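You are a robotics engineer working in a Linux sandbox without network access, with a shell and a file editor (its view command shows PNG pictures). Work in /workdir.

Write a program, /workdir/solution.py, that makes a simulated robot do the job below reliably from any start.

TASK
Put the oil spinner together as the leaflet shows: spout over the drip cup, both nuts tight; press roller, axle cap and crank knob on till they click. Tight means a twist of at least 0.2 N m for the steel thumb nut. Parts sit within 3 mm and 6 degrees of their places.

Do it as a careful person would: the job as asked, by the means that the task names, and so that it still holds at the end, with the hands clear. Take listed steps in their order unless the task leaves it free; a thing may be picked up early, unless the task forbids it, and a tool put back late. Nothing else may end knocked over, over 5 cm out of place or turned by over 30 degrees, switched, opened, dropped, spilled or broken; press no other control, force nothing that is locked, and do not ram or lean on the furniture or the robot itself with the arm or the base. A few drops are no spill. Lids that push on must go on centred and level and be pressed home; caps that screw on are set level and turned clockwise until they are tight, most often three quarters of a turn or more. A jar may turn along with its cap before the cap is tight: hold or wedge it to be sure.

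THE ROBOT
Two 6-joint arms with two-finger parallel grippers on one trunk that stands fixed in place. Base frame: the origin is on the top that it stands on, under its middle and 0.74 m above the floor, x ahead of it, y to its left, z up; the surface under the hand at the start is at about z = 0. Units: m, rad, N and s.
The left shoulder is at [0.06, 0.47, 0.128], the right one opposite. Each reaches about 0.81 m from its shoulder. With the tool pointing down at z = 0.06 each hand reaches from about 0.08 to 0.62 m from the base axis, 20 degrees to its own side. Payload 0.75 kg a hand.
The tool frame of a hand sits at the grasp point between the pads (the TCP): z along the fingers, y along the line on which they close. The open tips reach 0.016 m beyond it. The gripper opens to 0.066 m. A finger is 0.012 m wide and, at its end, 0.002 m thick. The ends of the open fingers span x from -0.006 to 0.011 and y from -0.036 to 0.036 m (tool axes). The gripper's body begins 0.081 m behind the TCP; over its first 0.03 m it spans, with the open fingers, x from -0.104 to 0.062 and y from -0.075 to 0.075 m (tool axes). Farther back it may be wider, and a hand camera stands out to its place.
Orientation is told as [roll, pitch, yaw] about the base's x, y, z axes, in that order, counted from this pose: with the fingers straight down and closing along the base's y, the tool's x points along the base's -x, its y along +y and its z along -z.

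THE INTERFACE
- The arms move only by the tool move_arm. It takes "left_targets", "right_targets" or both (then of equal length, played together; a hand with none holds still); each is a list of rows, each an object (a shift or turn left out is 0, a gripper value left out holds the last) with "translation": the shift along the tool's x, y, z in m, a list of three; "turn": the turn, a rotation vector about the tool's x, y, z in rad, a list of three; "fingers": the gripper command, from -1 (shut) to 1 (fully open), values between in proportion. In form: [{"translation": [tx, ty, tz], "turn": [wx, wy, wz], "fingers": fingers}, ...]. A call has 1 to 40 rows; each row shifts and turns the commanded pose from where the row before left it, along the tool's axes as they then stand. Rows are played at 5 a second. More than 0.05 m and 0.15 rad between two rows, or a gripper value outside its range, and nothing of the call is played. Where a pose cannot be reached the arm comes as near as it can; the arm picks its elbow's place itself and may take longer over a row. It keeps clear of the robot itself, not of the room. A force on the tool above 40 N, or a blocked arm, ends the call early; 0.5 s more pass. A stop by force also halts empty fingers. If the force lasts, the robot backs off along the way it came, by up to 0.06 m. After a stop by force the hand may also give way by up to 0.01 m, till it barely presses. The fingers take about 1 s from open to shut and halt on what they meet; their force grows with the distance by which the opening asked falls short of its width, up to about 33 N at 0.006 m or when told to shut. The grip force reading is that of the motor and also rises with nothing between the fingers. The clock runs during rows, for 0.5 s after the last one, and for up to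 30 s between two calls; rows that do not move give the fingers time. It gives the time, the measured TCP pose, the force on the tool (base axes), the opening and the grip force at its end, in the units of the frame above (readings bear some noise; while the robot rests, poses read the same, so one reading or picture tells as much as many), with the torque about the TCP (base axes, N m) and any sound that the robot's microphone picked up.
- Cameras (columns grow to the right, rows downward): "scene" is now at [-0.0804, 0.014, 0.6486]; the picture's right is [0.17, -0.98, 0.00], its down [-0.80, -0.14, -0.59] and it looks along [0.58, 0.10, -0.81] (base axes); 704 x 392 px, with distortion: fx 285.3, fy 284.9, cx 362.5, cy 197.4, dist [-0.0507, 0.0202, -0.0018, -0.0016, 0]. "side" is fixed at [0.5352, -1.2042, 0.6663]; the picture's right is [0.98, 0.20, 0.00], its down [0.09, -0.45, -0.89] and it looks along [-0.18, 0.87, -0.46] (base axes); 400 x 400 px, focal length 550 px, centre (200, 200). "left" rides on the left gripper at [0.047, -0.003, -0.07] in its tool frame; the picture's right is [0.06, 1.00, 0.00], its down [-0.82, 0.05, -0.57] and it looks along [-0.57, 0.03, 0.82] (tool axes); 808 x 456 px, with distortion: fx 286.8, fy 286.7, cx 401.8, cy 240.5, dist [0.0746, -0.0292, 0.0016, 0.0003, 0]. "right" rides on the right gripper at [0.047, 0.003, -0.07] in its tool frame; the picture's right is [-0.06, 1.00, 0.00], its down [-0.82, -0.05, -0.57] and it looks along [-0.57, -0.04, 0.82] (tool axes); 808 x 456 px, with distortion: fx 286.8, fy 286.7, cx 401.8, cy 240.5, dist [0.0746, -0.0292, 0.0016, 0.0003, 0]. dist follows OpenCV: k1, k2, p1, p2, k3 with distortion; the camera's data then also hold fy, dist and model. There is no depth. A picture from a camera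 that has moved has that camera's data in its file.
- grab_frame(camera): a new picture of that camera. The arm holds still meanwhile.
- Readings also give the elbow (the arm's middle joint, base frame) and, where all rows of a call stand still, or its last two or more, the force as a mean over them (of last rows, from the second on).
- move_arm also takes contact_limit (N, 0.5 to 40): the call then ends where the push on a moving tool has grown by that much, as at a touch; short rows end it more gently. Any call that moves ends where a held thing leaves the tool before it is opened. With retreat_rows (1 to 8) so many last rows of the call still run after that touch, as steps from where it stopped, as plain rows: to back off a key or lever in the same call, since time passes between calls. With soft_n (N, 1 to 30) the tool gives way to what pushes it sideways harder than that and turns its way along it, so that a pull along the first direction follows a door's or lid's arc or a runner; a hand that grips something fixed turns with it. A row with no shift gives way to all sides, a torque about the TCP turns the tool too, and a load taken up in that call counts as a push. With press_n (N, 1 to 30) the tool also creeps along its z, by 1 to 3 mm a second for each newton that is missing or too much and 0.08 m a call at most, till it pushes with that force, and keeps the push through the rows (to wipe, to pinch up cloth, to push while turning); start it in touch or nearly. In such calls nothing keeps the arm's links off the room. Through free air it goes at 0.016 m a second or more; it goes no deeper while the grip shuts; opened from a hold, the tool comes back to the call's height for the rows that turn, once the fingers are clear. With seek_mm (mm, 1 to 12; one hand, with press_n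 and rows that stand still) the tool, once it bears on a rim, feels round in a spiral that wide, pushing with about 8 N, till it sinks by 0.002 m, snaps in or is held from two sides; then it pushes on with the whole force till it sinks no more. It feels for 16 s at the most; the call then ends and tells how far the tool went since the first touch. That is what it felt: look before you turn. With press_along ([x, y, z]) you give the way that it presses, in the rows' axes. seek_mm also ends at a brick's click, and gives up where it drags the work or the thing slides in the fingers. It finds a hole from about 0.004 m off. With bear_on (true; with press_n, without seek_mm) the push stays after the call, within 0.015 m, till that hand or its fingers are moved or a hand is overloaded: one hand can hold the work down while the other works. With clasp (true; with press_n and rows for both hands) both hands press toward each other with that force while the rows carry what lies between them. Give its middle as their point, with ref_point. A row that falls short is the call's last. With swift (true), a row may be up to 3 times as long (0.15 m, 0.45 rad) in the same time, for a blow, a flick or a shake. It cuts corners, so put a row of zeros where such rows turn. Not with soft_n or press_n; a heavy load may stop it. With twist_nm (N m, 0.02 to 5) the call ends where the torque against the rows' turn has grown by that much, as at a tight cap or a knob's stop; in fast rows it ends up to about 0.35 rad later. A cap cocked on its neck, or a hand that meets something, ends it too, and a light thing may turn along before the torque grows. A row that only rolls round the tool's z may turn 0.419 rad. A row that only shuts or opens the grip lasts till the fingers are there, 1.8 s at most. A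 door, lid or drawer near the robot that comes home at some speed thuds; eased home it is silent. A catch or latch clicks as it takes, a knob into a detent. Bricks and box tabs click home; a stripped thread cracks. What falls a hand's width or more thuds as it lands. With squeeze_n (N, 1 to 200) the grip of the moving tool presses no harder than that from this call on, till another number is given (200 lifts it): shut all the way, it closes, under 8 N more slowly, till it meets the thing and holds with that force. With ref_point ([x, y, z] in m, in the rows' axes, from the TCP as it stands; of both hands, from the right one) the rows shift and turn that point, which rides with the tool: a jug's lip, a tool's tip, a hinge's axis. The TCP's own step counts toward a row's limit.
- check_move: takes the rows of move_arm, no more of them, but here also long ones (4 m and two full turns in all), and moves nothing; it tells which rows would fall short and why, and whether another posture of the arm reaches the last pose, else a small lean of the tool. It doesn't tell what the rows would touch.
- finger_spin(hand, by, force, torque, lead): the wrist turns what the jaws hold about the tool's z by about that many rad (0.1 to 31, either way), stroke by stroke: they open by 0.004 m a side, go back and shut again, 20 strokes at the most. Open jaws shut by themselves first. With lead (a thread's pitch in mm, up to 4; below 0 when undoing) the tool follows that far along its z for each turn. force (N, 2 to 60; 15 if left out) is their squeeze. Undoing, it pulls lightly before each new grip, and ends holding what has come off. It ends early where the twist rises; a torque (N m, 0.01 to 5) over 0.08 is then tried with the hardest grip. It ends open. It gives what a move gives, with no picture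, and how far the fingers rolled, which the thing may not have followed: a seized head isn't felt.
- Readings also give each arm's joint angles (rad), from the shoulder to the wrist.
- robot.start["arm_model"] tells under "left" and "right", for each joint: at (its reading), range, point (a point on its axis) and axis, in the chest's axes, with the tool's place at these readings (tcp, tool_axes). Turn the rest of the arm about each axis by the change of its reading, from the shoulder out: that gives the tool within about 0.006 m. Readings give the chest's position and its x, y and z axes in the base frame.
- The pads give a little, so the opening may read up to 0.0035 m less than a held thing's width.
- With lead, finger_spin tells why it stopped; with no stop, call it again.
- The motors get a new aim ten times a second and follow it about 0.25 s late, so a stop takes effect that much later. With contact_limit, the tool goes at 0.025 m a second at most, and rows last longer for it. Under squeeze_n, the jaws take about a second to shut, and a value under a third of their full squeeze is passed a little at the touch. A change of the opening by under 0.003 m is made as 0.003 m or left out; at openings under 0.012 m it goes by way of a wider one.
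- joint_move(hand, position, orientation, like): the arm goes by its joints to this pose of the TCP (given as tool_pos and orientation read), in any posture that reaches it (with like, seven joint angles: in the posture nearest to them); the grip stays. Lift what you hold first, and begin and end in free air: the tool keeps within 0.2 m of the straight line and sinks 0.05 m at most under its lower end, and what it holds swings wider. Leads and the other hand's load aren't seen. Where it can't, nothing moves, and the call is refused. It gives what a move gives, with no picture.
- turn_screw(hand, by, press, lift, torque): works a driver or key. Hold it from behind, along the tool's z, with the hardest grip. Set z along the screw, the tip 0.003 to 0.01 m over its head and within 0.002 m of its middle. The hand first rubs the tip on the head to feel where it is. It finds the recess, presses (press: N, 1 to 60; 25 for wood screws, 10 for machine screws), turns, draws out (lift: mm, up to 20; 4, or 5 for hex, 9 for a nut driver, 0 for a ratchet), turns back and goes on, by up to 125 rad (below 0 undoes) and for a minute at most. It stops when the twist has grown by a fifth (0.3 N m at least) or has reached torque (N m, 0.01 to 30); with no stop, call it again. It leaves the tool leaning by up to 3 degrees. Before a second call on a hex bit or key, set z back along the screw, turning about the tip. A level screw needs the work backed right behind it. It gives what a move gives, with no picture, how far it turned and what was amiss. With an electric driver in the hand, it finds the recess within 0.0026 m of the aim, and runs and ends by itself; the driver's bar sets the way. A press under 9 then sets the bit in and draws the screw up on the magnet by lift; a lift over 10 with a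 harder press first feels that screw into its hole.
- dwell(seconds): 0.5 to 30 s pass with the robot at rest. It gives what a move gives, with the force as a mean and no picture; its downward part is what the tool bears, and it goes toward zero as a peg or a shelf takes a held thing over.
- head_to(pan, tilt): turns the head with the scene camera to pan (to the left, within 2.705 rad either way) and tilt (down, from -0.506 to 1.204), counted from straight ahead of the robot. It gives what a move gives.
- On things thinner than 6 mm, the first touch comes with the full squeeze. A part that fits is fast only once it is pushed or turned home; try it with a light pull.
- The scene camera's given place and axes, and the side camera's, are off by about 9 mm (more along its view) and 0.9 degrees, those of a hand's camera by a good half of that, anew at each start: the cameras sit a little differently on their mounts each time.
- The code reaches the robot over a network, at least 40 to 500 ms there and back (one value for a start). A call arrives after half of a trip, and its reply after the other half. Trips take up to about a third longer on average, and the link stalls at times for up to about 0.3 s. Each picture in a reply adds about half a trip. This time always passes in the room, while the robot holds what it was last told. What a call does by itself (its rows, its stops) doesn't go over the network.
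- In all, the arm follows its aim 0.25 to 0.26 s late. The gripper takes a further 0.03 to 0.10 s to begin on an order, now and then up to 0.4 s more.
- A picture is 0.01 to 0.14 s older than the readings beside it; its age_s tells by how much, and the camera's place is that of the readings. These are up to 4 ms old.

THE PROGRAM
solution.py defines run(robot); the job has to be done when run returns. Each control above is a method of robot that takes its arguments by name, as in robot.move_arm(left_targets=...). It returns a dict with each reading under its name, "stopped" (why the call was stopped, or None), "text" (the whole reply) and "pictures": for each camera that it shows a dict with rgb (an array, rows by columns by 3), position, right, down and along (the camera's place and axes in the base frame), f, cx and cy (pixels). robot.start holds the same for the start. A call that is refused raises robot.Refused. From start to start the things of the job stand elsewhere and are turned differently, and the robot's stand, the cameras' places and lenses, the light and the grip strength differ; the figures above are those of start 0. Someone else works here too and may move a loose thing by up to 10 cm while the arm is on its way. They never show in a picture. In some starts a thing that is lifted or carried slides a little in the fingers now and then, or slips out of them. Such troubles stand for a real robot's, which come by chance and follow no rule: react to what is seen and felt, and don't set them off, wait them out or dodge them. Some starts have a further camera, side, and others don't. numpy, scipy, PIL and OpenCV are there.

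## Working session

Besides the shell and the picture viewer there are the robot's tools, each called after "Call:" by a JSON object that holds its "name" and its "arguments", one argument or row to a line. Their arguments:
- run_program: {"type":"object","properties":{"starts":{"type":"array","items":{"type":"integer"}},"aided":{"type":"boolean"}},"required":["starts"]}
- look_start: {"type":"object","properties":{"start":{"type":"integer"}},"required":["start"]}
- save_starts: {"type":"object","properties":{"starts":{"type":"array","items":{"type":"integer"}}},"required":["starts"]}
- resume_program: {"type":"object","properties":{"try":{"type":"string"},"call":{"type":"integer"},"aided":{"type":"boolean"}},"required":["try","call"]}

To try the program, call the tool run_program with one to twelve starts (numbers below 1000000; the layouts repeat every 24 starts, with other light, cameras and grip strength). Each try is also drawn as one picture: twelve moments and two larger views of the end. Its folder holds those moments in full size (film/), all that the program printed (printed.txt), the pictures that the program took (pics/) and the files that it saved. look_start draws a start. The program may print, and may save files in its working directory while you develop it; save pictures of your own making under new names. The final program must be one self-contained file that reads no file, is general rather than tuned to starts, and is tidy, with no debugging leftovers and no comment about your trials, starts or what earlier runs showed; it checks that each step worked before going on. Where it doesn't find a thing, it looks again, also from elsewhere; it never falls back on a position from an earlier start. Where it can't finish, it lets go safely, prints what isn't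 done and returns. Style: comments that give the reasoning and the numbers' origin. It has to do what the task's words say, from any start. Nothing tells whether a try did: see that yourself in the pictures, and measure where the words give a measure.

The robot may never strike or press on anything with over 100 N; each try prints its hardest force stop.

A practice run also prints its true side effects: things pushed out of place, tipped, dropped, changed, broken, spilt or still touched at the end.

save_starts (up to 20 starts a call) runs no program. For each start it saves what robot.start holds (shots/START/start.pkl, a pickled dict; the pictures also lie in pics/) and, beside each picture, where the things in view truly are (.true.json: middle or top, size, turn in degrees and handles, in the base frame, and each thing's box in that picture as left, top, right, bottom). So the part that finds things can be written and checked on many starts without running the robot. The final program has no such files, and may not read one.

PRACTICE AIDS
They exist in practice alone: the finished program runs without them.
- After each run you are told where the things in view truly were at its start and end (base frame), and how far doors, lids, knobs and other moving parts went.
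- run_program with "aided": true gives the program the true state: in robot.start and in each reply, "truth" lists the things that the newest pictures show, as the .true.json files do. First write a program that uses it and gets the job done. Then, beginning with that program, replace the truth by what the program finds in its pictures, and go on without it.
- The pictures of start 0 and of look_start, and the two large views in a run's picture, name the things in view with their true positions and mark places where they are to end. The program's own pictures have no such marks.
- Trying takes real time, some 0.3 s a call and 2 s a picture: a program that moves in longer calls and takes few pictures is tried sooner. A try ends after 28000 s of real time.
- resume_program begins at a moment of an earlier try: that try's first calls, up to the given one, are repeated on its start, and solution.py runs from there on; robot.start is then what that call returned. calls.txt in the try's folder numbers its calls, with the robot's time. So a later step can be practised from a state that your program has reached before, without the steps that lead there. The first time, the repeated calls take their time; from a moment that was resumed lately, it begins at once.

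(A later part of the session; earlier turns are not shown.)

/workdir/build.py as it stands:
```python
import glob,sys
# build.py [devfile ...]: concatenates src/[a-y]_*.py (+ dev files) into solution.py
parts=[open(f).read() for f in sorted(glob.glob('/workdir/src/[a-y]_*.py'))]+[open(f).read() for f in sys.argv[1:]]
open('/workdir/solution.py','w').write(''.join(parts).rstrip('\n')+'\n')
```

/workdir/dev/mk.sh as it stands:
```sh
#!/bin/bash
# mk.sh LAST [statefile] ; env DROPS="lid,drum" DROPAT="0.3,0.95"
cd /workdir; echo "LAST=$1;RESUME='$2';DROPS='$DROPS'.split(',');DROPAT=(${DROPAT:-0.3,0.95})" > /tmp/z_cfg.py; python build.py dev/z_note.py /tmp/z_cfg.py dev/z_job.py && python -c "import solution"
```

```bash
cd /workdir; sed -n 222,345p src/h_job.py; cat src/i_run.py; cat dev/z_job.py; cat dev/z_note.py
```

```text
        stop, grasp, price = router.cheapest_of([router.stop(target, self.room())] if target is not None else [])
        if not np.isfinite(price):
            stop, grasp, price = router.cheapest_of(router.spots(self.room(), part.rests))
        if not np.isfinite(price):
            self.shed(arm)
            raise Mishap(f"the {part.name} could not be stood up")
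        pose = stop.pose @ grasp @ arm.held.pose
        self.approach(arm, pose @ inv(arm.held.pose), stop.lift)
        self.track_load(arm, arm.look())
        arm.glide(shift(z=4 * MM) @ pose @ inv(arm.held.pose))
        arm.glide(shift(z=-1.5 * MM) @ pose @ inv(arm.held.pose), 0.2, free=False)
        self.loose.append(Thing(part, pose))
        self.let_go(arm)
        self.measure(self.loose[-1], arm.look())
        return self.loose[-1]

    def bring(self, thing, step):
        """Gets the thing into a hand that can fit it; gives the last move."""
        for _ in range(4):
            if not thing.oriented:
                self.inspect(thing)
            room, router = self.room(thing), Router.for_loose(self.arms, thing, self.failed)
            seat = self.base @ self.seat_of(step)
            aside, rise = length((thing.pose - seat)[:2, 3]), (thing.pose - seat)[Z, 3]
            lift = max(lift_for(step.part), step.lift - rise) if aside < 5 * MM else None
            start = router.stop(thing.pose, room.above(thing.bottom), lift)
            move = router.first_move(start, self.goal_for(router, step, room, seat), direct=not thing.askew)
            if move is None:
                break
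            note("move", thing.part.name, move.arm.side, move.final, np.arctan2(-(thing.pose @ move.grasp)[Z, X], -(thing.pose @ move.grasp)[Z, Z]) / DEG)
            self.take(thing, move, start.lift)
            if move.final:
                return move
            thing = self.set_down(move.arm, move.target)
        raise Mishap(f"no grip takes the {thing.part.name} to its place")

    def goal_for(self, router, step, room, seat):
        """The router's stop at the step's place."""
        extra = self.wrench_prices(router.grasps[0], room, seat)[:, None] if step.part is NUT else 0.0
        return router.stop(seat, room, step.lift, extra)

    def wrench_prices(self, grasps, room, seat):
        """For each arm and grasp of a nut, a price for the strokes that it takes. An upright hand only has to roll."""
        tilts = np.arctan2(-grasps[:, Z, X], -grasps[:, Z, Z]).round(6)
        arcs = np.array([[-np.diff(free_arc(arm, room, seat, grasp, open_for(NUT)))[0] if 0 <= tilt < 50 * DEG else 0.0
                          for grasp, tilt in zip(grasps, tilts)] for arm in self.arms])
        prices = 40 / (arcs + 0.01) + 25 * (tilts != 0)
        return np.where(arcs > 0.7, prices - prices.min(), np.inf)

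    def make_way(self):
        """Moves to free places those parts that the growing spinner would box in before their turn comes."""
        fitted, waiting = [], list(self.loose)
        for step in STEPS:
            seat = self.seat_of(step, fitted)
            thing = self.nearest(waiting, step, seat)
            if thing:
                waiting.remove(thing)
                spinner = [(BASE, self.base)] + [(other.part.body, self.base @ other.pose) for other in fitted]
                router = Router.for_loose(self.arms, thing, self.failed)
                later = self.room(things=spinner + [(other.part.body, other.pose) for other in waiting])
                price = router.cheapest_of([router.stop(thing.pose, later)])[2]
                note("later", thing.part.name, price)
                if price > 4 and router.cheapest_of([router.stop(thing.pose, self.room(thing))])[2] < price - 1:
                    if not thing.oriented and thing.lean:
                        self.inspect(thing)
                    start = router.stop(thing.pose, self.room(thing))
                    goal = router.stop(self.base @ seat, self.room(things=spinner + self.things(thing)[1:]), step.lift)
                    move = router.first_move(start, goal, direct=False)
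                    if move:
                        self.take(thing, move, start.lift)
                        waiting.append(self.set_down(move.arm, move.target))
                        waiting[-1].oriented = thing.oriented
            fitted.append(Thing(step.part, seat))

    # ------------------------------------------------------------ fitting

    def mount(self, arm, step, heading):
        """Centres the held part over its place and lowers it there."""
        held, part, drift = arm.held, step.part, np.zeros(2)

        def seat():
            return shift(*drift) @ self.base @ self.seat_of(step) @ spin(Z, heading)

        def tool_at(height, aside=(0, 0)):
            return seat() @ shift(*aside, height) @ inv(held.pose)

        def place():
            return (inv(seat()) @ arm.pose @ held.pose)[:3, 3]

        def height():
            return place()[Z]

        def measure():
            """Whether the hand's camera makes out the base past the part.

            What is left of the arm's errors shows as a drift of the spinner round the seat, and is allowed for.
            """
            view = arm.look()
            if self.track_load(arm, view) > 8 * DEG:    # more than the way in was planned for
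                raise Mishap(f"the {part.name} has turned in the fingers")
            screen = Body().joined([(part.body, view.tool @ held.pose)])
            seen = self.track_base([view], screen)
            pivot = self.base @ self.seat_of(step)
            near = fit([view], self.assembly(), self.base, (0.01, 0.01, 0.2, 1.5, 1.5, 1), screen, pivot=pivot)
            drift[:] = (near.pose @ self.seat_of(step) - pivot)[:2, 3] * (near.support > 0.4)
            note("   drift", near.support, near.count, (near.pose @ self.seat_of(step) - pivot)[:3, 3] / MM)
            show(view, [(part.body, view.tool @ held.pose), (self.assembly(), near.pose)])
            note("   off", step_of(inv(seat()) @ view.tool @ held.pose) / np.repeat([DEG, MM], 3))
            return seen

        self.approach(arm, tool_at(0), step.lift)
        if not measure() and self.spot_base():
            raise Mishap("the base has been moved")
        # Aiming 9 mm down the pin presses with some 10 N if the part lands on top, which its grip still bears.
        # A part that has gone on trails that aim by up to 2.5 mm; one that has not stays on the pin's taper.
        entered = max(step.depth - 5.5 * MM, min(step.depth, 4 * MM))
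        aside, misses = (0, 0), []
        for _ in range(10):
            arm.glide(tool_at(step.depth + 2 * HOVER, aside), 0.3)    # a long way down may overshoot by 6 mm
            measure()
            miss = arm.settle(tool_at(step.depth + HOVER, aside), held.pose[:3, 3], 0.7 * MM, (2 if part.is_round else 0.3) * DEG)
            note("settled", length(miss[:2]) / MM, (height() - step.depth) / MM)
            if length(miss[:2]) > 1.3 * MM:    # it has sunk onto the pin on its way
                note("RESETTLE")
def run(robot):
    job, left = Job(robot), list(STEPS)
    if job.persist(job.survey, [step.part for step in STEPS]):
        job.persist(job.make_way)
        while left and job.persist(job.do, left[0]):
            left.pop(0)
    if not job.persist(job.clear_hands):
        print("Not done: the hands could not be brought clear.")
    if left:
        print("Not done:", ", ".join(step.part.name for step in left) + ".")
    else:
        print("The oil spinner is put together.")
import os
WATCH=[None];SHOWN=[0];CALLS=[0];JOB=[None]
def show(view,items,scale=1.5):
    im=cv2.resize(view.rgb.clip(0,255).astype(np.uint8)[...,::-1],None,fx=scale,fy=scale,interpolation=cv2.INTER_CUBIC)
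    for k,(body,pose) in enumerate(items):
        others=Body().joined([it for j,it in enumerate(items) if j!=k])
        for p in view.outline(body,pose,others)[1]:
            u,v=np.round((p+0.5)*scale-0.5).astype(int);im[v,u]=[(0,0,255),(255,255,0),(255,0,255)][k%3]
    cv2.imwrite(f'v{CALLS[0]:04d}_{SHOWN[0]:03d}.jpg',im,[1,90]);note(f'      [v{CALLS[0]:04d}_{SHOWN[0]:03d}]');SHOWN[0]+=1
_init=View.__init__
def _keep(s,picture,opening=None): _init(s,picture,opening);s.picture=picture
View.__init__=_keep
def dump(tag,views,*rest):
    if not views: return
    light=[(v.picture,v.opening,v.pose,v.mount,v.tool) for v in views]
    rest=[[([p for p in NAMES.values() if p.body is b]+[None])[0:1]+[q] for b,q in r] if isinstance(r,list) and r and isinstance(r[0],tuple) else r for r in rest]
    P(open(f'{tag}{CALLS[0]:04d}.pkl','wb')).dump((light,rest,JOB[0].link.robot.truth,JOB[0].base));note('dumped',tag,CALLS[0])
    for t in JOB[0].link.robot.truth.values():
        if NAMES.get(t['name']) is WATCH[0]: note('   TRUE',t['name'],np.array(t['centre'])/MM,'tilt',t['tilt'],t['foot_top_z'])
DICE=np.random.default_rng(int(time.time()));DROPPED=set()
class Spy:
    def __init__(s,robot): s.r=robot;s.start=robot.start;s.Refused=robot.Refused;s.truth={}
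    def __getattr__(s,name):
        f=getattr(s.r,name)
        def g(**k):
            b=JOB[0];arm=b and name=='move_arm' and next((a for a in b.arms if a.held and a.side+'_targets' in k),None)
            if arm and not arm.errand and len(k[arm.side+'_targets'])>9 and arm.held.part.name in DROPS and len(b.fitted) not in DROPPED:
                rows=k[arm.side+'_targets'];n=int(len(rows)*DICE.uniform(*DROPAT));DROPPED.add(len(b.fitted))
                rows=rows[:n+3];rows[n]=dict(rows[n],fingers=min(1,(arm.opening+0.016)/0.033-1))
                f(**{arm.side+'_targets':rows});r=f(**{arm.side+'_targets':[{'fingers':-1}]});CALLS[0]+=2
                arm.aim=frame(Rotation.from_euler("xyz",r[arm.side+"_orientation"]).as_matrix(),r[arm.side+"_tool_pos"])@DOWNWARD
                r=s.r.joint_move(hand=arm.side,position=list(r[arm.side+"_tool_pos"]),orientation=list(r[arm.side+"_orientation"]));CALLS[0]+=1
                b.link.reply=r;note('   >> DROPPED',arm.held.part.name,n,arm.pose[:3,3]/MM,(inv(b.base)@arm.pose)[:3,3]/MM)
                return dict(r,stopped='dropped on purpose')
            r=f(**k);CALLS[0]+=1
            for i,t in enumerate(r.get('truth',[]) if name=='grab_frame' else []): s.truth[t['name'],sum(u['name']==t['name'] for u in r['truth'][:i])]=t
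            s.last=r
            extra=[l for l in r['text'].split('\n') if l and 'joints allow' not in l and not l.startswith(('time_s','left_','right_','chest','head ','stops so far'))]
            if extra and name!='grab_frame': note('   >>',CALLS[0],name,' | '.join(extra).replace('; the commanded pose is now the measured one','')[:300])
            b=JOB[0]
            if name=='grab_frame' and WATCH[0] and b:
                for t in r.get('truth',[]):
                    if t['name']=='spinner base': s.base=t
                for t in r.get('truth',[]):
                    if NAMES.get(t['name']) is WATCH[0] and hasattr(s,'base'):
                        B=shift(*s.base['centre'][:2])@spin(Z,s.base['yaw']*DEG)@shift(y=0.041)
                        c=apply(inv(B),t['centre']);txt=''
                        for a in b.arms:
                            if a.held:
                                e=apply(b.base,c)-apply(a.pose@a.held.pose,(0,0,a.held.part.height/2))
                                if length(e)<0.03: txt=f' inhand err {e/MM}'
                        if length(c[:2])<0.14 or txt: note('      T',c/MM,'tilt',t['tilt'],'yaw',t['yaw']-s.base['yaw'],t['foot_top_z'],'B',s.base['centre'][:2],s.base['yaw'],txt)
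            return r
        return g
class P(pickle.Pickler):
    def persistent_id(s,o):
        if isinstance(o,type) and o.__name__ in ('Job','Arm','Link','Thing','Load'): return ('cls',o.__name__)
        if isinstance(o,Part): return ('part',o.name)
        if isinstance(o,Step): return ('step',STEPS.index(o))
        if isinstance(o,Spy): return ('robot',0)
def save(b,k):
    P(open(f'state{k:02d}.pkl','wb')).dump(dict(k=k,calls=CALLS[0],job=b));note('==== step',k,'call',CALLS[0],'time',b.link.reply['time_s'],'cpu',time.process_time())
def restore(robot,f):
    class U(pickle.Unpickler):
        def persistent_load(s,i): return {'cls':lambda:globals()[i[1]],'part':lambda:{p.name:p for p in NAMES.values()}[i[1]],'step':lambda:STEPS[i[1]],'robot':lambda:robot}[i[0]]()
    st=U(open(f,'rb')).load();CALLS[0]=st['calls']
    return st['job'],st['k']
def run(robot):
    robot=Spy(robot)
    try:
        if RESUME:
            best=min(RESUME.split(','),key=lambda f:abs(restore(robot,f)[0].link.reply['time_s']-robot.start['time_s']));note(best)
            b,first=restore(robot,best);b.link.call('dwell',seconds=0.5);JOB[0]=b
        else:
            b=JOB[0]=Job(robot);first=0
            assert b.persist(b.survey,[s.part for s in STEPS]);note('surveyed',b.link.reply['time_s'],'cpu',time.process_time())
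            b.persist(b.make_way)
        for k in range(first,LAST):
            save(b,k);WATCH[0]=STEPS[k].part
            assert b.persist(b.do,STEPS[k])
        save(b,LAST)
        b.persist(b.clear_hands);robot.grab_frame(camera='scene')
    except Exception:
        note(traceback.format_exc());print(traceback.format_exc()[-300:])
import pickle,time,traceback
np.set_printoptions(precision=2,suppress=True,linewidth=200)
LOGF=[]
def note(*a):
    if not LOGF: LOGF.append(open('log.txt','w'))
    print(*[f'{x:.2f}' if isinstance(x,(float,np.floating)) else x for x in a],flush=True,file=LOGF[0])
NAMES={'drip cup':CUP,'bearing bush':BUSH,'spinner drum':DRUM,'spinner basket':BASKET,'spinner lid':LID,'spacer sleeve':SLEEVE,'bridge bar':BAR,'hand wheel':WHEEL,'steel thumb nut':NUT,'drive roller':ROLLER,'axle cap':CAP,'crank knob':KNOB}
def layout(ts):
    things=[];base=leaf=None
    for t in ts:
        P=shift(*t['centre'][:2])@spin(Z,t['yaw']*DEG)
        if t['name']=='spinner base': base=P@shift(y=0.041)
        elif 'leaflet' in t['name']: leaf=P@spin(Z,90*DEG)@shift(-0.0965)
        elif t['name'] in NAMES:
            p=NAMES[t['name']]
            if p is DRUM: P=P@shift(y=0.013)
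            things.append(Thing(p,P@p.resting(LYING if p is KNOB else UPRIGHT)))
    return base,leaf,things

import sys as _sys,types as _types
if __name__ not in _sys.modules or _sys.modules[__name__].__dict__ is not globals():
    class _M(_types.ModuleType):
        def __getattr__(s,n): return globals()[n]
    _sys.modules[__name__]=_M(__name__)
SETTLELOG=4
```

```bash
cd /workdir; cat src/g_bench.py
```

```text
# ---------------------------------------------------------------- the bench

# How far off the arms may be, from the robot's description: the shoulder's frame, the joints' zeros, the camera.
ERROR_SPREAD = np.repeat([0.3 * DEG, 4 * MM, 2.5 * DEG, 2.5 * DEG, 0.6 * DEG, 5 * MM], 3)
SIGHT = unit(np.array([-0.36, 0, 0.93]))    # tool frame: the middle of what the open fingers leave in view
CALIBRATION_VIEWS = 8

# Places (x, y) that the left hand looks at to see its half of the table, and then to see behind things.
LOOKOUTS = [(0.5, 0.05), (0.52, 0.33), (0.32, 0.3), (0.1, 0.2)]
FURTHER_LOOKOUTS = [(0.2, 0.02), (0.4, 0.18), (0.6, 0.22), (0.45, 0.48), (0.26, 0.46), (0.1, 0.33)]


def whitener(weight, turn, place):
    """Scales a pose's error to unit size, given a fit's weight and what no picture can better."""
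    floor = np.diag(np.repeat([turn, place], 3) ** 2)
    return np.linalg.cholesky(np.linalg.inv(np.linalg.inv(weight + np.eye(6)) + floor)).T


class Bench:
    """The robot at its table, and what is known of the things on it."""

    def __init__(self, robot):
        self.link = Link(robot)
        self.arms = [Arm(self.link, side) for side in ("left", "right")]
        self.base = self.leaflet = None
        self.head = None    # where the head's camera truly is, once the survey is over
        self.loose, self.fitted = [], []
        self.last_seen = np.array([0.3, 0.0, 0.0])    # where a search for a lost part begins
        self.tumbled = False                          # whether a part may have fallen over
        self.random = np.random.default_rng(0)
        self.robot_cloud = ROBOT.surface(12 * MM)

    def things(self, without=None):
        """Bodies and poses (room) of all that is on the table."""
        return ([(BASE, self.base)] + [(t.part.body, self.base @ t.pose) for t in self.fitted if t is not without]
                + [(t.part.body, t.pose) for t in self.loose if t is not without])

    def assembly(self, without=None):
        """The base and what is fitted to it, as one body."""
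        return BASE.joined([(thing.part.body, thing.pose) for thing in self.fitted if thing is not without])

    def around(self, thing=None):
        """All that could hide the thing, as one body."""
        return Body().joined(self.things(thing) + [(LEAFLET, self.leaflet), (ROBOT, EYE)])

    def room(self, without=None, things=None):
        clouds = [apply(pose, body.cloud) for body, pose in things or self.things(without)]
        return Room(np.vstack(clouds + [self.robot_cloud, apply(self.leaflet, LEAFLET.surface(15 * MM))]),
                    apply(self.leaflet, (LEAFLET_DEPTH, 0, 0))[X])

    # ------------------------------------------------------------ getting about

    def home(self, arm):
        """Joint angles at which the arm is out of the other's way and hides nothing from the head."""
        return arm.solve(arm.root @ shift(0.2, 0, 0.19) @ DOWNWARD)[0]

    def travel(self, arm, goal, opening=None):
        """Takes the hand, and what it holds, to the joint angles by a free way; the other arm makes room first."""
        for other in self.arms:
            if other is not arm and abs(other.angles - self.home(other)).max() > 10 * DEG:
                self.follow_way(other, self.home(other))
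        self.follow_way(arm, goal, opening)

    def approach(self, arm, goal, lift, opening=None):
        """Takes the hand to a place straight above the goal."""
        self.travel(arm, arm.solve(shift(z=lift) @ goal)[0], opening)
        arm.errand = goal, lift

    def go_home(self):
        for arm in self.arms:
            self.follow_way(arm, self.home(arm))

    def follow_way(self, arm, goal, opening=None):
        if arm.adrift:
            with suppress(Mishap):    # it is refused near the robot itself; the guess will do to get away
                arm.take_aim()
        load = arm.held and Hull.round_load(arm.held.part, arm.held.pose)
        stations = self.room().way(arm, goal, max(arm.opening, opening or 0), load)
        if stations is None:
            raise Mishap(f"no free way for the {arm.side} hand")
        if len(stations) > 1:
            arm.drive(arm.swept(stations, 0.7 if load else 1.0), opening=opening)

    def viewpoints(self, arm, point, distances, height=0.0):
        """Free joint angles from which the hand's camera has the point in the clear, and the camera's places."""
        bearing = np.arctan2(*(point - arm.root[:3, 3])[1::-1])
        heading, tilt, roll, distance = grid(bearing + span(-120, 120, 20) * DEG, span(-30, 45, 15) * DEG,
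                                             span(-30, 30, 15) * DEG, distances)
        hands = spin(Z, heading) @ spin(Y, -tilt) @ spin(X, roll) @ DOWNWARD
        eyes = point - distance[:, None] * (hands[:, :3, :3] @ SIGHT)
        hands[:, :3, 3] = eyes - hands[:, :3, :3] @ arm.mount[:3, 3]
        angles, spare = arm.solve(hands)
        usable = (spare > 10 * MM) & (abs(angles[:, 3]) < 1.0) & (hands[:, Z, 3] > height)
        gaps, heights = self.room().gap(arm, angles[usable], FULL_OPENING)
        usable[usable] = (gaps > FAR_ENOUGH - MM) & (heights > 50 * MM)
        return angles[usable], eyes[usable]

    # ------------------------------------------------------------ the arms' errors

    def sight_fingers(self, arm):
        """Where the fingers are, seen from the hand's camera; this tells how the camera sits on the hand."""
        view = arm.look()
        view.pose, view.mount = arm.mount, None
        fingers = Body(*[Wire(*edge) for side in (-1, 1) for edge in finger_edges(view.opening, side)])
        roll, x, y, z = grid(span(-2, 2, 1) * DEG, *[span(-9, 9, 1.5) * MM] * 3)
        light = view.tones[..., 0]
        outlines = np.maximum(light, 0.7 * np.median(light[:150]))    # blots out the edges within the dark fingers
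        pose = view.best_motion(fingers, EYE, shift(x, y, z) @ spin(Z, roll), image=outlines, blur=1.5)
        found = fit([view], fingers, pose, (2, 2, 2, 10, 10, 10), reach=6, pivot=EYE)
        return [(inv(view.pose) @ found.pose, whitener(found.weight, 0.05 * DEG, 0.15 * MM))] * int(found.support > 0.6)

    def sight_base(self, view, doubt):
        """The base as the view shows it, when the camera may point wrong by doubt (degrees)."""
        green = view.tones[..., 2] - 1.5 * view.tones[..., 1]
        pitch, yaw, roll = grid(*[span(-doubt, doubt, 0.8) * DEG] * 2, span(-doubt / 2, doubt / 2, 2) * DEG)
        motions = view.pose @ spin(X, pitch) @ spin(Y, yaw) @ spin(Z, roll) @ inv(view.pose)
        return fit([view], BASE, view.best_motion(BASE, self.base, motions, image=green, blur=2), (5, 5, 5, 30, 30, 30), reach=12)

    def calibrate(self):
        """Measures both arms' errors and the base's place by looking at the base from many postures."""
        fingers, sights, views = {arm: [] for arm in self.arms}, {arm: [] for arm in self.arms}, []
        for arm in self.arms:
            for opening in (45 * MM, 25 * MM, FULL_OPENING):
                arm.grip(opening)
                fingers[arm] += self.sight_fingers(arm)
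                self.solve_errors(fingers, sights)
        for arm in self.arms:
            # High enough to clear the posts (168 mm) even with the errors still unknown.
            angles, _ = self.viewpoints(arm, apply(self.base, (0, -0.03, 0.04)), (0.27, 0.36), height=0.22)
            chosen = [angles[length(angles - angles.mean(0)).argmin()]]
            while len(chosen) < CALIBRATION_VIEWS + 4:    # unlike postures, and some to spare
                chosen.append(angles[length((angles[:, None] - chosen) * [2, 2, 1.5, 1, 1, 0.5]).min(1).argmax()])
            spare = chosen[CALIBRATION_VIEWS:]
            for goal in chosen[:1] + sorted(chosen[1:CALIBRATION_VIEWS], key=lambda goal: goal[5]) + spare:
                if len(sights[arm]) < CALIBRATION_VIEWS:
                    self.travel(arm, goal)
                    view = arm.look()
                    found = self.sight_base(view, (12, 7, 4)[min(len(sights[arm]), 2)])
                    note("sight", arm.side, found.support, found.count, step_of(inv(self.base) @ found.pose) / np.repeat([DEG, MM], 3))
                    if found.support > 0.5 and found.count > 100:
                        sights[arm].append((view.angles, inv(view.pose) @ found.pose, whitener(found.weight, 0.07 * DEG, 0.4 * MM)))
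                        self.solve_errors(fingers, sights)
                    views.append((arm, view))
            if len(sights[arm]) < CALIBRATION_VIEWS - 3:
                raise Mishap(f"the {arm.side} hand's camera does not make out the base")
        if self.solve_errors(fingers, sights) > 1.6:    # twice the usual
            raise Mishap("the sights of the base do not agree")
        for arm, view in views:
            arm.place_view(view)
        return [view for _, view in views]

    def solve_errors(self, fingers, sights):
        """The arms' errors and the base's place on the table that explain all sights best; gives the misfit."""
        def misfit(values):
            base = shift(*values[:2]) @ spin(Z, values[2])
            result = [(values[:3] - start[:3]) / [0.1, 0.1, 0.3]]
            for arm, errors in zip(self.arms, values[3:].reshape(2, -1)):
                arm.set_errors(errors)
                result += [errors / ERROR_SPREAD] + [scale @ step_of(arm.mount @ seen) for seen, scale in fingers[arm]]
                if sights[arm]:
                    angles, seen, scale = map(np.array, zip(*sights[arm]))
                    stray = step_of(about(-base[:3, 3], arm.pose_at(angles) @ arm.mount @ seen @ inv(base)))
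                    result.append((scale @ stray[..., None]).ravel())
            return np.concatenate(result)

        start = np.r_[self.base[:2, 3], yaw_of(self.base), self.arms[0].errors, self.arms[1].errors]
        values = least_squares(misfit, start, loss="soft_l1", f_scale=2, x_scale=0.01, max_nfev=30).x
        self.base = shift(*values[:2]) @ spin(Z, values[2])
        note("solve", np.sqrt(np.mean(misfit(values) ** 2)))
        return np.sqrt(np.mean(np.minimum(misfit(values) ** 2, 16)))    # a single bad sight is outvoted

    # ------------------------------------------------------------ keeping track of the base

    def track_base(self, views, screen, least=2 * MM):
        """Follows the base, which slides if a hand pushes it; gives whether the views make it out.

        Only the base's own edges count, as the parts on it have play. One close view places it to about a
        millimetre, which is no better than it is known; so a change of less than least is let be.
        """
        others, spread = screen.joined(self.things()[1:]), (0.01, 0.01, 0.5, 2, 2, 0.5)
        found = fit(views, BASE, self.base, spread, others, reach=4)
        if found.support < 0.5 and found.count > 100:
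            x, y, yaw = grid(*[span(-10, 10, 1.5) * MM] * 2, span(-4, 4, 1) * DEG)
            pose = views[0].best_motion(BASE, self.base, about(self.base[:3, 3], shift(x, y) @ spin(Z, yaw)), others)
            other = fit(views, BASE, pose, spread, others, reach=4)
            note("   wide base", found.support, other.support)
            found = other if other.support > found.support + 0.15 else found
        seen = found.support > 0.4 and found.support * found.count > 55
        posts = [(-POST * MM, 0, 0), (POST * MM, 0, 0)]
        moved = length(apply(flattened(found.pose), posts) - apply(self.base, posts)).max()
        note("base", found.support, found.count, step_of(inv(self.base) @ found.pose)[2:] / [DEG, MM, MM, MM], moved / MM)
        if seen and moved > least:
            note("BASE MOVED", moved / MM)
            self.base = flattened(found.pose)
        return seen

    def spot_base(self):
        """Follows the base with the head's camera if it is far from where it was; gives whether it is."""
        scene = View(self.link.picture("scene"))
        scene.pose = self.head
        here = fit([scene], self.assembly(), self.base, (0.1, 0.1, 0.5, 1.5, 1.5, 1), reach=2)
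        there = here if here.support > 0.55 else find_base(scene, self.assembly())
        note("spot", here.support, there.support)
        moved = there.support > max(here.support + 0.15, 0.3)
        self.base = flattened(there.pose) if moved else self.base
        return moved

    def follow_base(self):
        """Makes sure where the base is: roughly with the head's camera, finely with those of the empty hands."""
        self.spot_base()
        views = [view for arm in self.arms for view in self.look_at(arm, apply(self.base, (0, -0.04, 0)), 0.23)]
        if views:
            self.track_base(views, Body(), 0.8 * MM)

    # ------------------------------------------------------------ looking for things

    def look_at(self, arm, point, height=0.13):
        """Views (one, or none) of a point from as nearly above as may be, with the hand over the tallest part."""
        angles, eyes = self.viewpoints(arm, point, (max(0.3, height + 0.14),), height)
        if not len(angles):
            return []
        price = -2 * unit(eyes - point)[:, Z] + 0.15 * length(angles - arm.angles) + 0.2 * length(angles[:, 3::2])
        self.travel(arm, angles[price.argmin()], FULL_OPENING)
        return [arm.look()]

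    def lookouts(self, places):
        return [(arm, np.array([x, side * y, 0])) for arm, side in zip(self.arms[::-1], (-1, 1)) for x, y in places]

    def take_in(self, parts, views):
        """Adds those of the parts that the views show to the loose things; gives the others."""
        known, missing = self.things() + [(LEAFLET, self.leaflet), (ROBOT, EYE)], list(parts)
        for thing in find(parts, views, known, Body().joined(known[-2:-1]), self.tumbled):
            note("found", thing.part.name, thing.merit, thing.middle, thing.lean)
            self.loose.append(thing)
            missing.remove(thing.part)
            if thing.part in (BAR, WHEEL, ROLLER, CAP) and thing.lean == UPRIGHT:    # marks that show from above
                orient(thing, nearest_views(views, thing.middle, 3), self.around(thing))
        return missing

    def survey(self, parts):
        """Finds the base and the leaflet with the head's camera, then the arms' errors, then the parts."""
        for arm in self.arms if self.base is None else []:    # at the start the hands are high above everything
            arm.take_aim()
            arm.drive(arm.swept([arm.angles, self.home(arm)]))
        for pan, tilt in ((0.0, 0.95), (0.3, 0.8), (-0.3, 0.8), (0.0, 1.15)):
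            self.link.call("head_to", pan=pan, tilt=tilt)
            scene = View(self.link.picture("scene"))
            found = find_base(scene, BASE)
            if found.support > 0.45:
                break
        else:
            raise Mishap("the spinner's base is nowhere to be seen")
        self.base, self.leaflet, self.loose = flattened(found.pose), find_leaflet(scene), []
        views = self.calibrate()
        leaflet = self.base @ inv(flattened(found.pose)) @ self.leaflet
        self.leaflet = fit(nearest_views(views, leaflet[:3, 3], 6), LEAFLET, leaflet,
                           (0.01, 0.01, 3, 15, 15, 0.01), Body().joined(self.things()), reach=12).pose
        for arm, point in self.lookouts(LOOKOUTS):
            views += self.look_at(arm, point)
        self.take_in(parts, views)
        self.head = self.base @ inv(found.pose) @ scene.pose

    def look_round(self, point):
        """Views of a point from five unlike sides, with the hands above anything that may lie on the spinner."""
        places = [(arm, angles, unit(eye - point)) for arm in self.arms
                  for angles, eye in zip(*self.viewpoints(arm, point, (0.28, 0.36), 0.23))]
        if not places:
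            return []
        sides = np.array([side for _, _, side in places]) + self.random.normal(0, 0.05, (len(places), 3))
        chosen = [sides[:, Z].argmax()]
        while len(chosen) < 5:
            chosen.append((length(sides[:, None] - sides[chosen]).min(1) * sides[:, Z]).argmax())
        views = []
        for arm, angles, _ in sorted((places[k] for k in chosen), key=lambda place: (place[0].side, place[1][5])):
            self.travel(arm, angles, FULL_OPENING)
            views.append(arm.look())
        return views

    def search(self, parts):
        """Looks for parts, first where one was last seen and then farther and farther from there."""
        near, parts = self.last_seen, list(parts)
        views = self.look_round(np.r_[near[:2], 0.05]) if self.tumbled else []
        dump("hunt", views, parts, near, self.things(), self.leaflet)
        for part in list(parts) if views else []:
            thing = find_fallen(part, views, self.things(), near)
            if thing:
                note("fallen", part.name, thing.merit, thing.middle, lean_of(thing.pose) / DEG, thing.askew)
                self.loose.append(thing)
                parts.remove(part)
        nearest = min(self.arms, key=lambda arm: length(arm.root[:3, 3] - near))
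        places = sorted(self.lookouts(LOOKOUTS + FURTHER_LOOKOUTS), key=lambda place: length(place[1] - near))
        for arm, point in [(nearest, near * (1, 1, 0))] + places:
            views = self.look_at(arm, point) if parts else []
            parts = self.take_in(parts, views) if views else parts
        self.tumbled |= bool(parts)

    def look_closely(self, thing, mark, turns, others):
        """A view from where a mark on the thing would show best, over the turns that it may have."""
        turns, choices = turns[::len(turns) // 12 + 1], []
        for arm in self.arms:
            angles, eyes = self.viewpoints(arm, thing.middle, np.array([0.14, 0.18, 0.23]) + thing.part.radius)
            for k in self.random.permutation(len(eyes))[:160]:
                seen = len(mark_outlines(thing, mark, turns, eyes[k], 500, others)[0]) / length(eyes[k] - thing.middle)
                choices.append((seen / (1 + 0.04 * length(angles[k] - arm.angles) + 0.1 * abs(angles[k, 3])), arm, angles[k]))
        if not choices:
            raise Mishap(f"no hand gets a view of the {thing.part.name}")
        _, arm, angles = max(choices, key=lambda choice: choice[0])
        self.travel(arm, angles, FULL_OPENING)
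        return arm.look()

    def inspect(self, thing):
        """Looks at the thing from one side after another until it is plain which way it faces."""
        views, turns = [], thing.part.turns
        for _ in range(5):
            views.append(self.look_closely(thing, thing.part.mark, turns, self.around(thing)))
            self.measure(thing, views[-1])
            turns = orient(thing, views, self.around(thing))
            if thing.oriented:
                return
        raise Mishap(f"cannot tell which way the {thing.part.name} faces")

    def measure(self, thing, view):
        """Corrects a loose thing's place from a near view, or forgets it if it is no longer there."""
        others = self.around(thing)
        if len(view.outline(thing.part.body, thing.pose, others)[0]) > 30:
            seen = weigh(view, thing, others, 8, height=1.5 if thing.part.radius > 50 * MM else 0.2)    # size tells distance
            note("measure", thing.part.name, seen.merit, (seen.middle - thing.middle) / MM)
            show(view, [(thing.part.body, seen.pose)])
            # The farther off the best fit lies, the likelier it is one to a shadow.
            if seen.merit < CONVINCING * (0.7 + length(seen.middle - thing.middle) / (10 * MM)):
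                self.loose.remove(thing)
                self.last_seen = thing.middle
                raise Mishap(f"the {thing.part.name} is no longer where it was")
            thing.pose = seen.pose
            if thing.part.mark is HOLE: note("   hole", hole_votes(view, thing, others))
            if thing.oriented and thing.part.mark is HOLE and np.diff(hole_votes(view, thing, others)) > 0.6:
                thing.pose = thing.pose @ thing.part.turns[1]
                raise Mishap(f"the {thing.part.name} lies the other way round")
```

```bash
cd /workdir; dev/mk.sh 14 && wc -l solution.py; cat dev/stats.py
```

```text
2582 solution.py
import sys,re,collections
keys=['BLOCKED','in2','JIGGLE','MISHAP','SLIPPED','FORK','BASE MOVED','NOT SEATED','RESETTLE']
tab=collections.defaultdict(lambda:collections.defaultdict(list))
for d in sys.argv[1:]:
    st=-1;c=collections.defaultdict(collections.Counter);seen=set()
    for l in open(d+'/log.txt'):
        if l.startswith('==== step'): st=int(l.split()[2]);continue
        seen.add(st)
        for k in keys:
            if l.startswith(k): c[st][k]+=1
    for s in range(-1,14):
        for k in keys: tab[s][k].append(c[s][k] if s in seen else None)
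names='survey bush cup drum basket lid slv1 slv2 bar nut1 nut2 wheel roller cap knob'.split()
print(' '*7,*[f'{k[:len(sys.argv)-1]:{len(sys.argv)-1}s}' for k in keys])
for s in range(-1,14):
    print(f'{names[s+1]:7s}',*[''.join('_' if n is None else '.' if n==0 else str(min(n,9)) for n in tab[s][k]) for k in keys])
```

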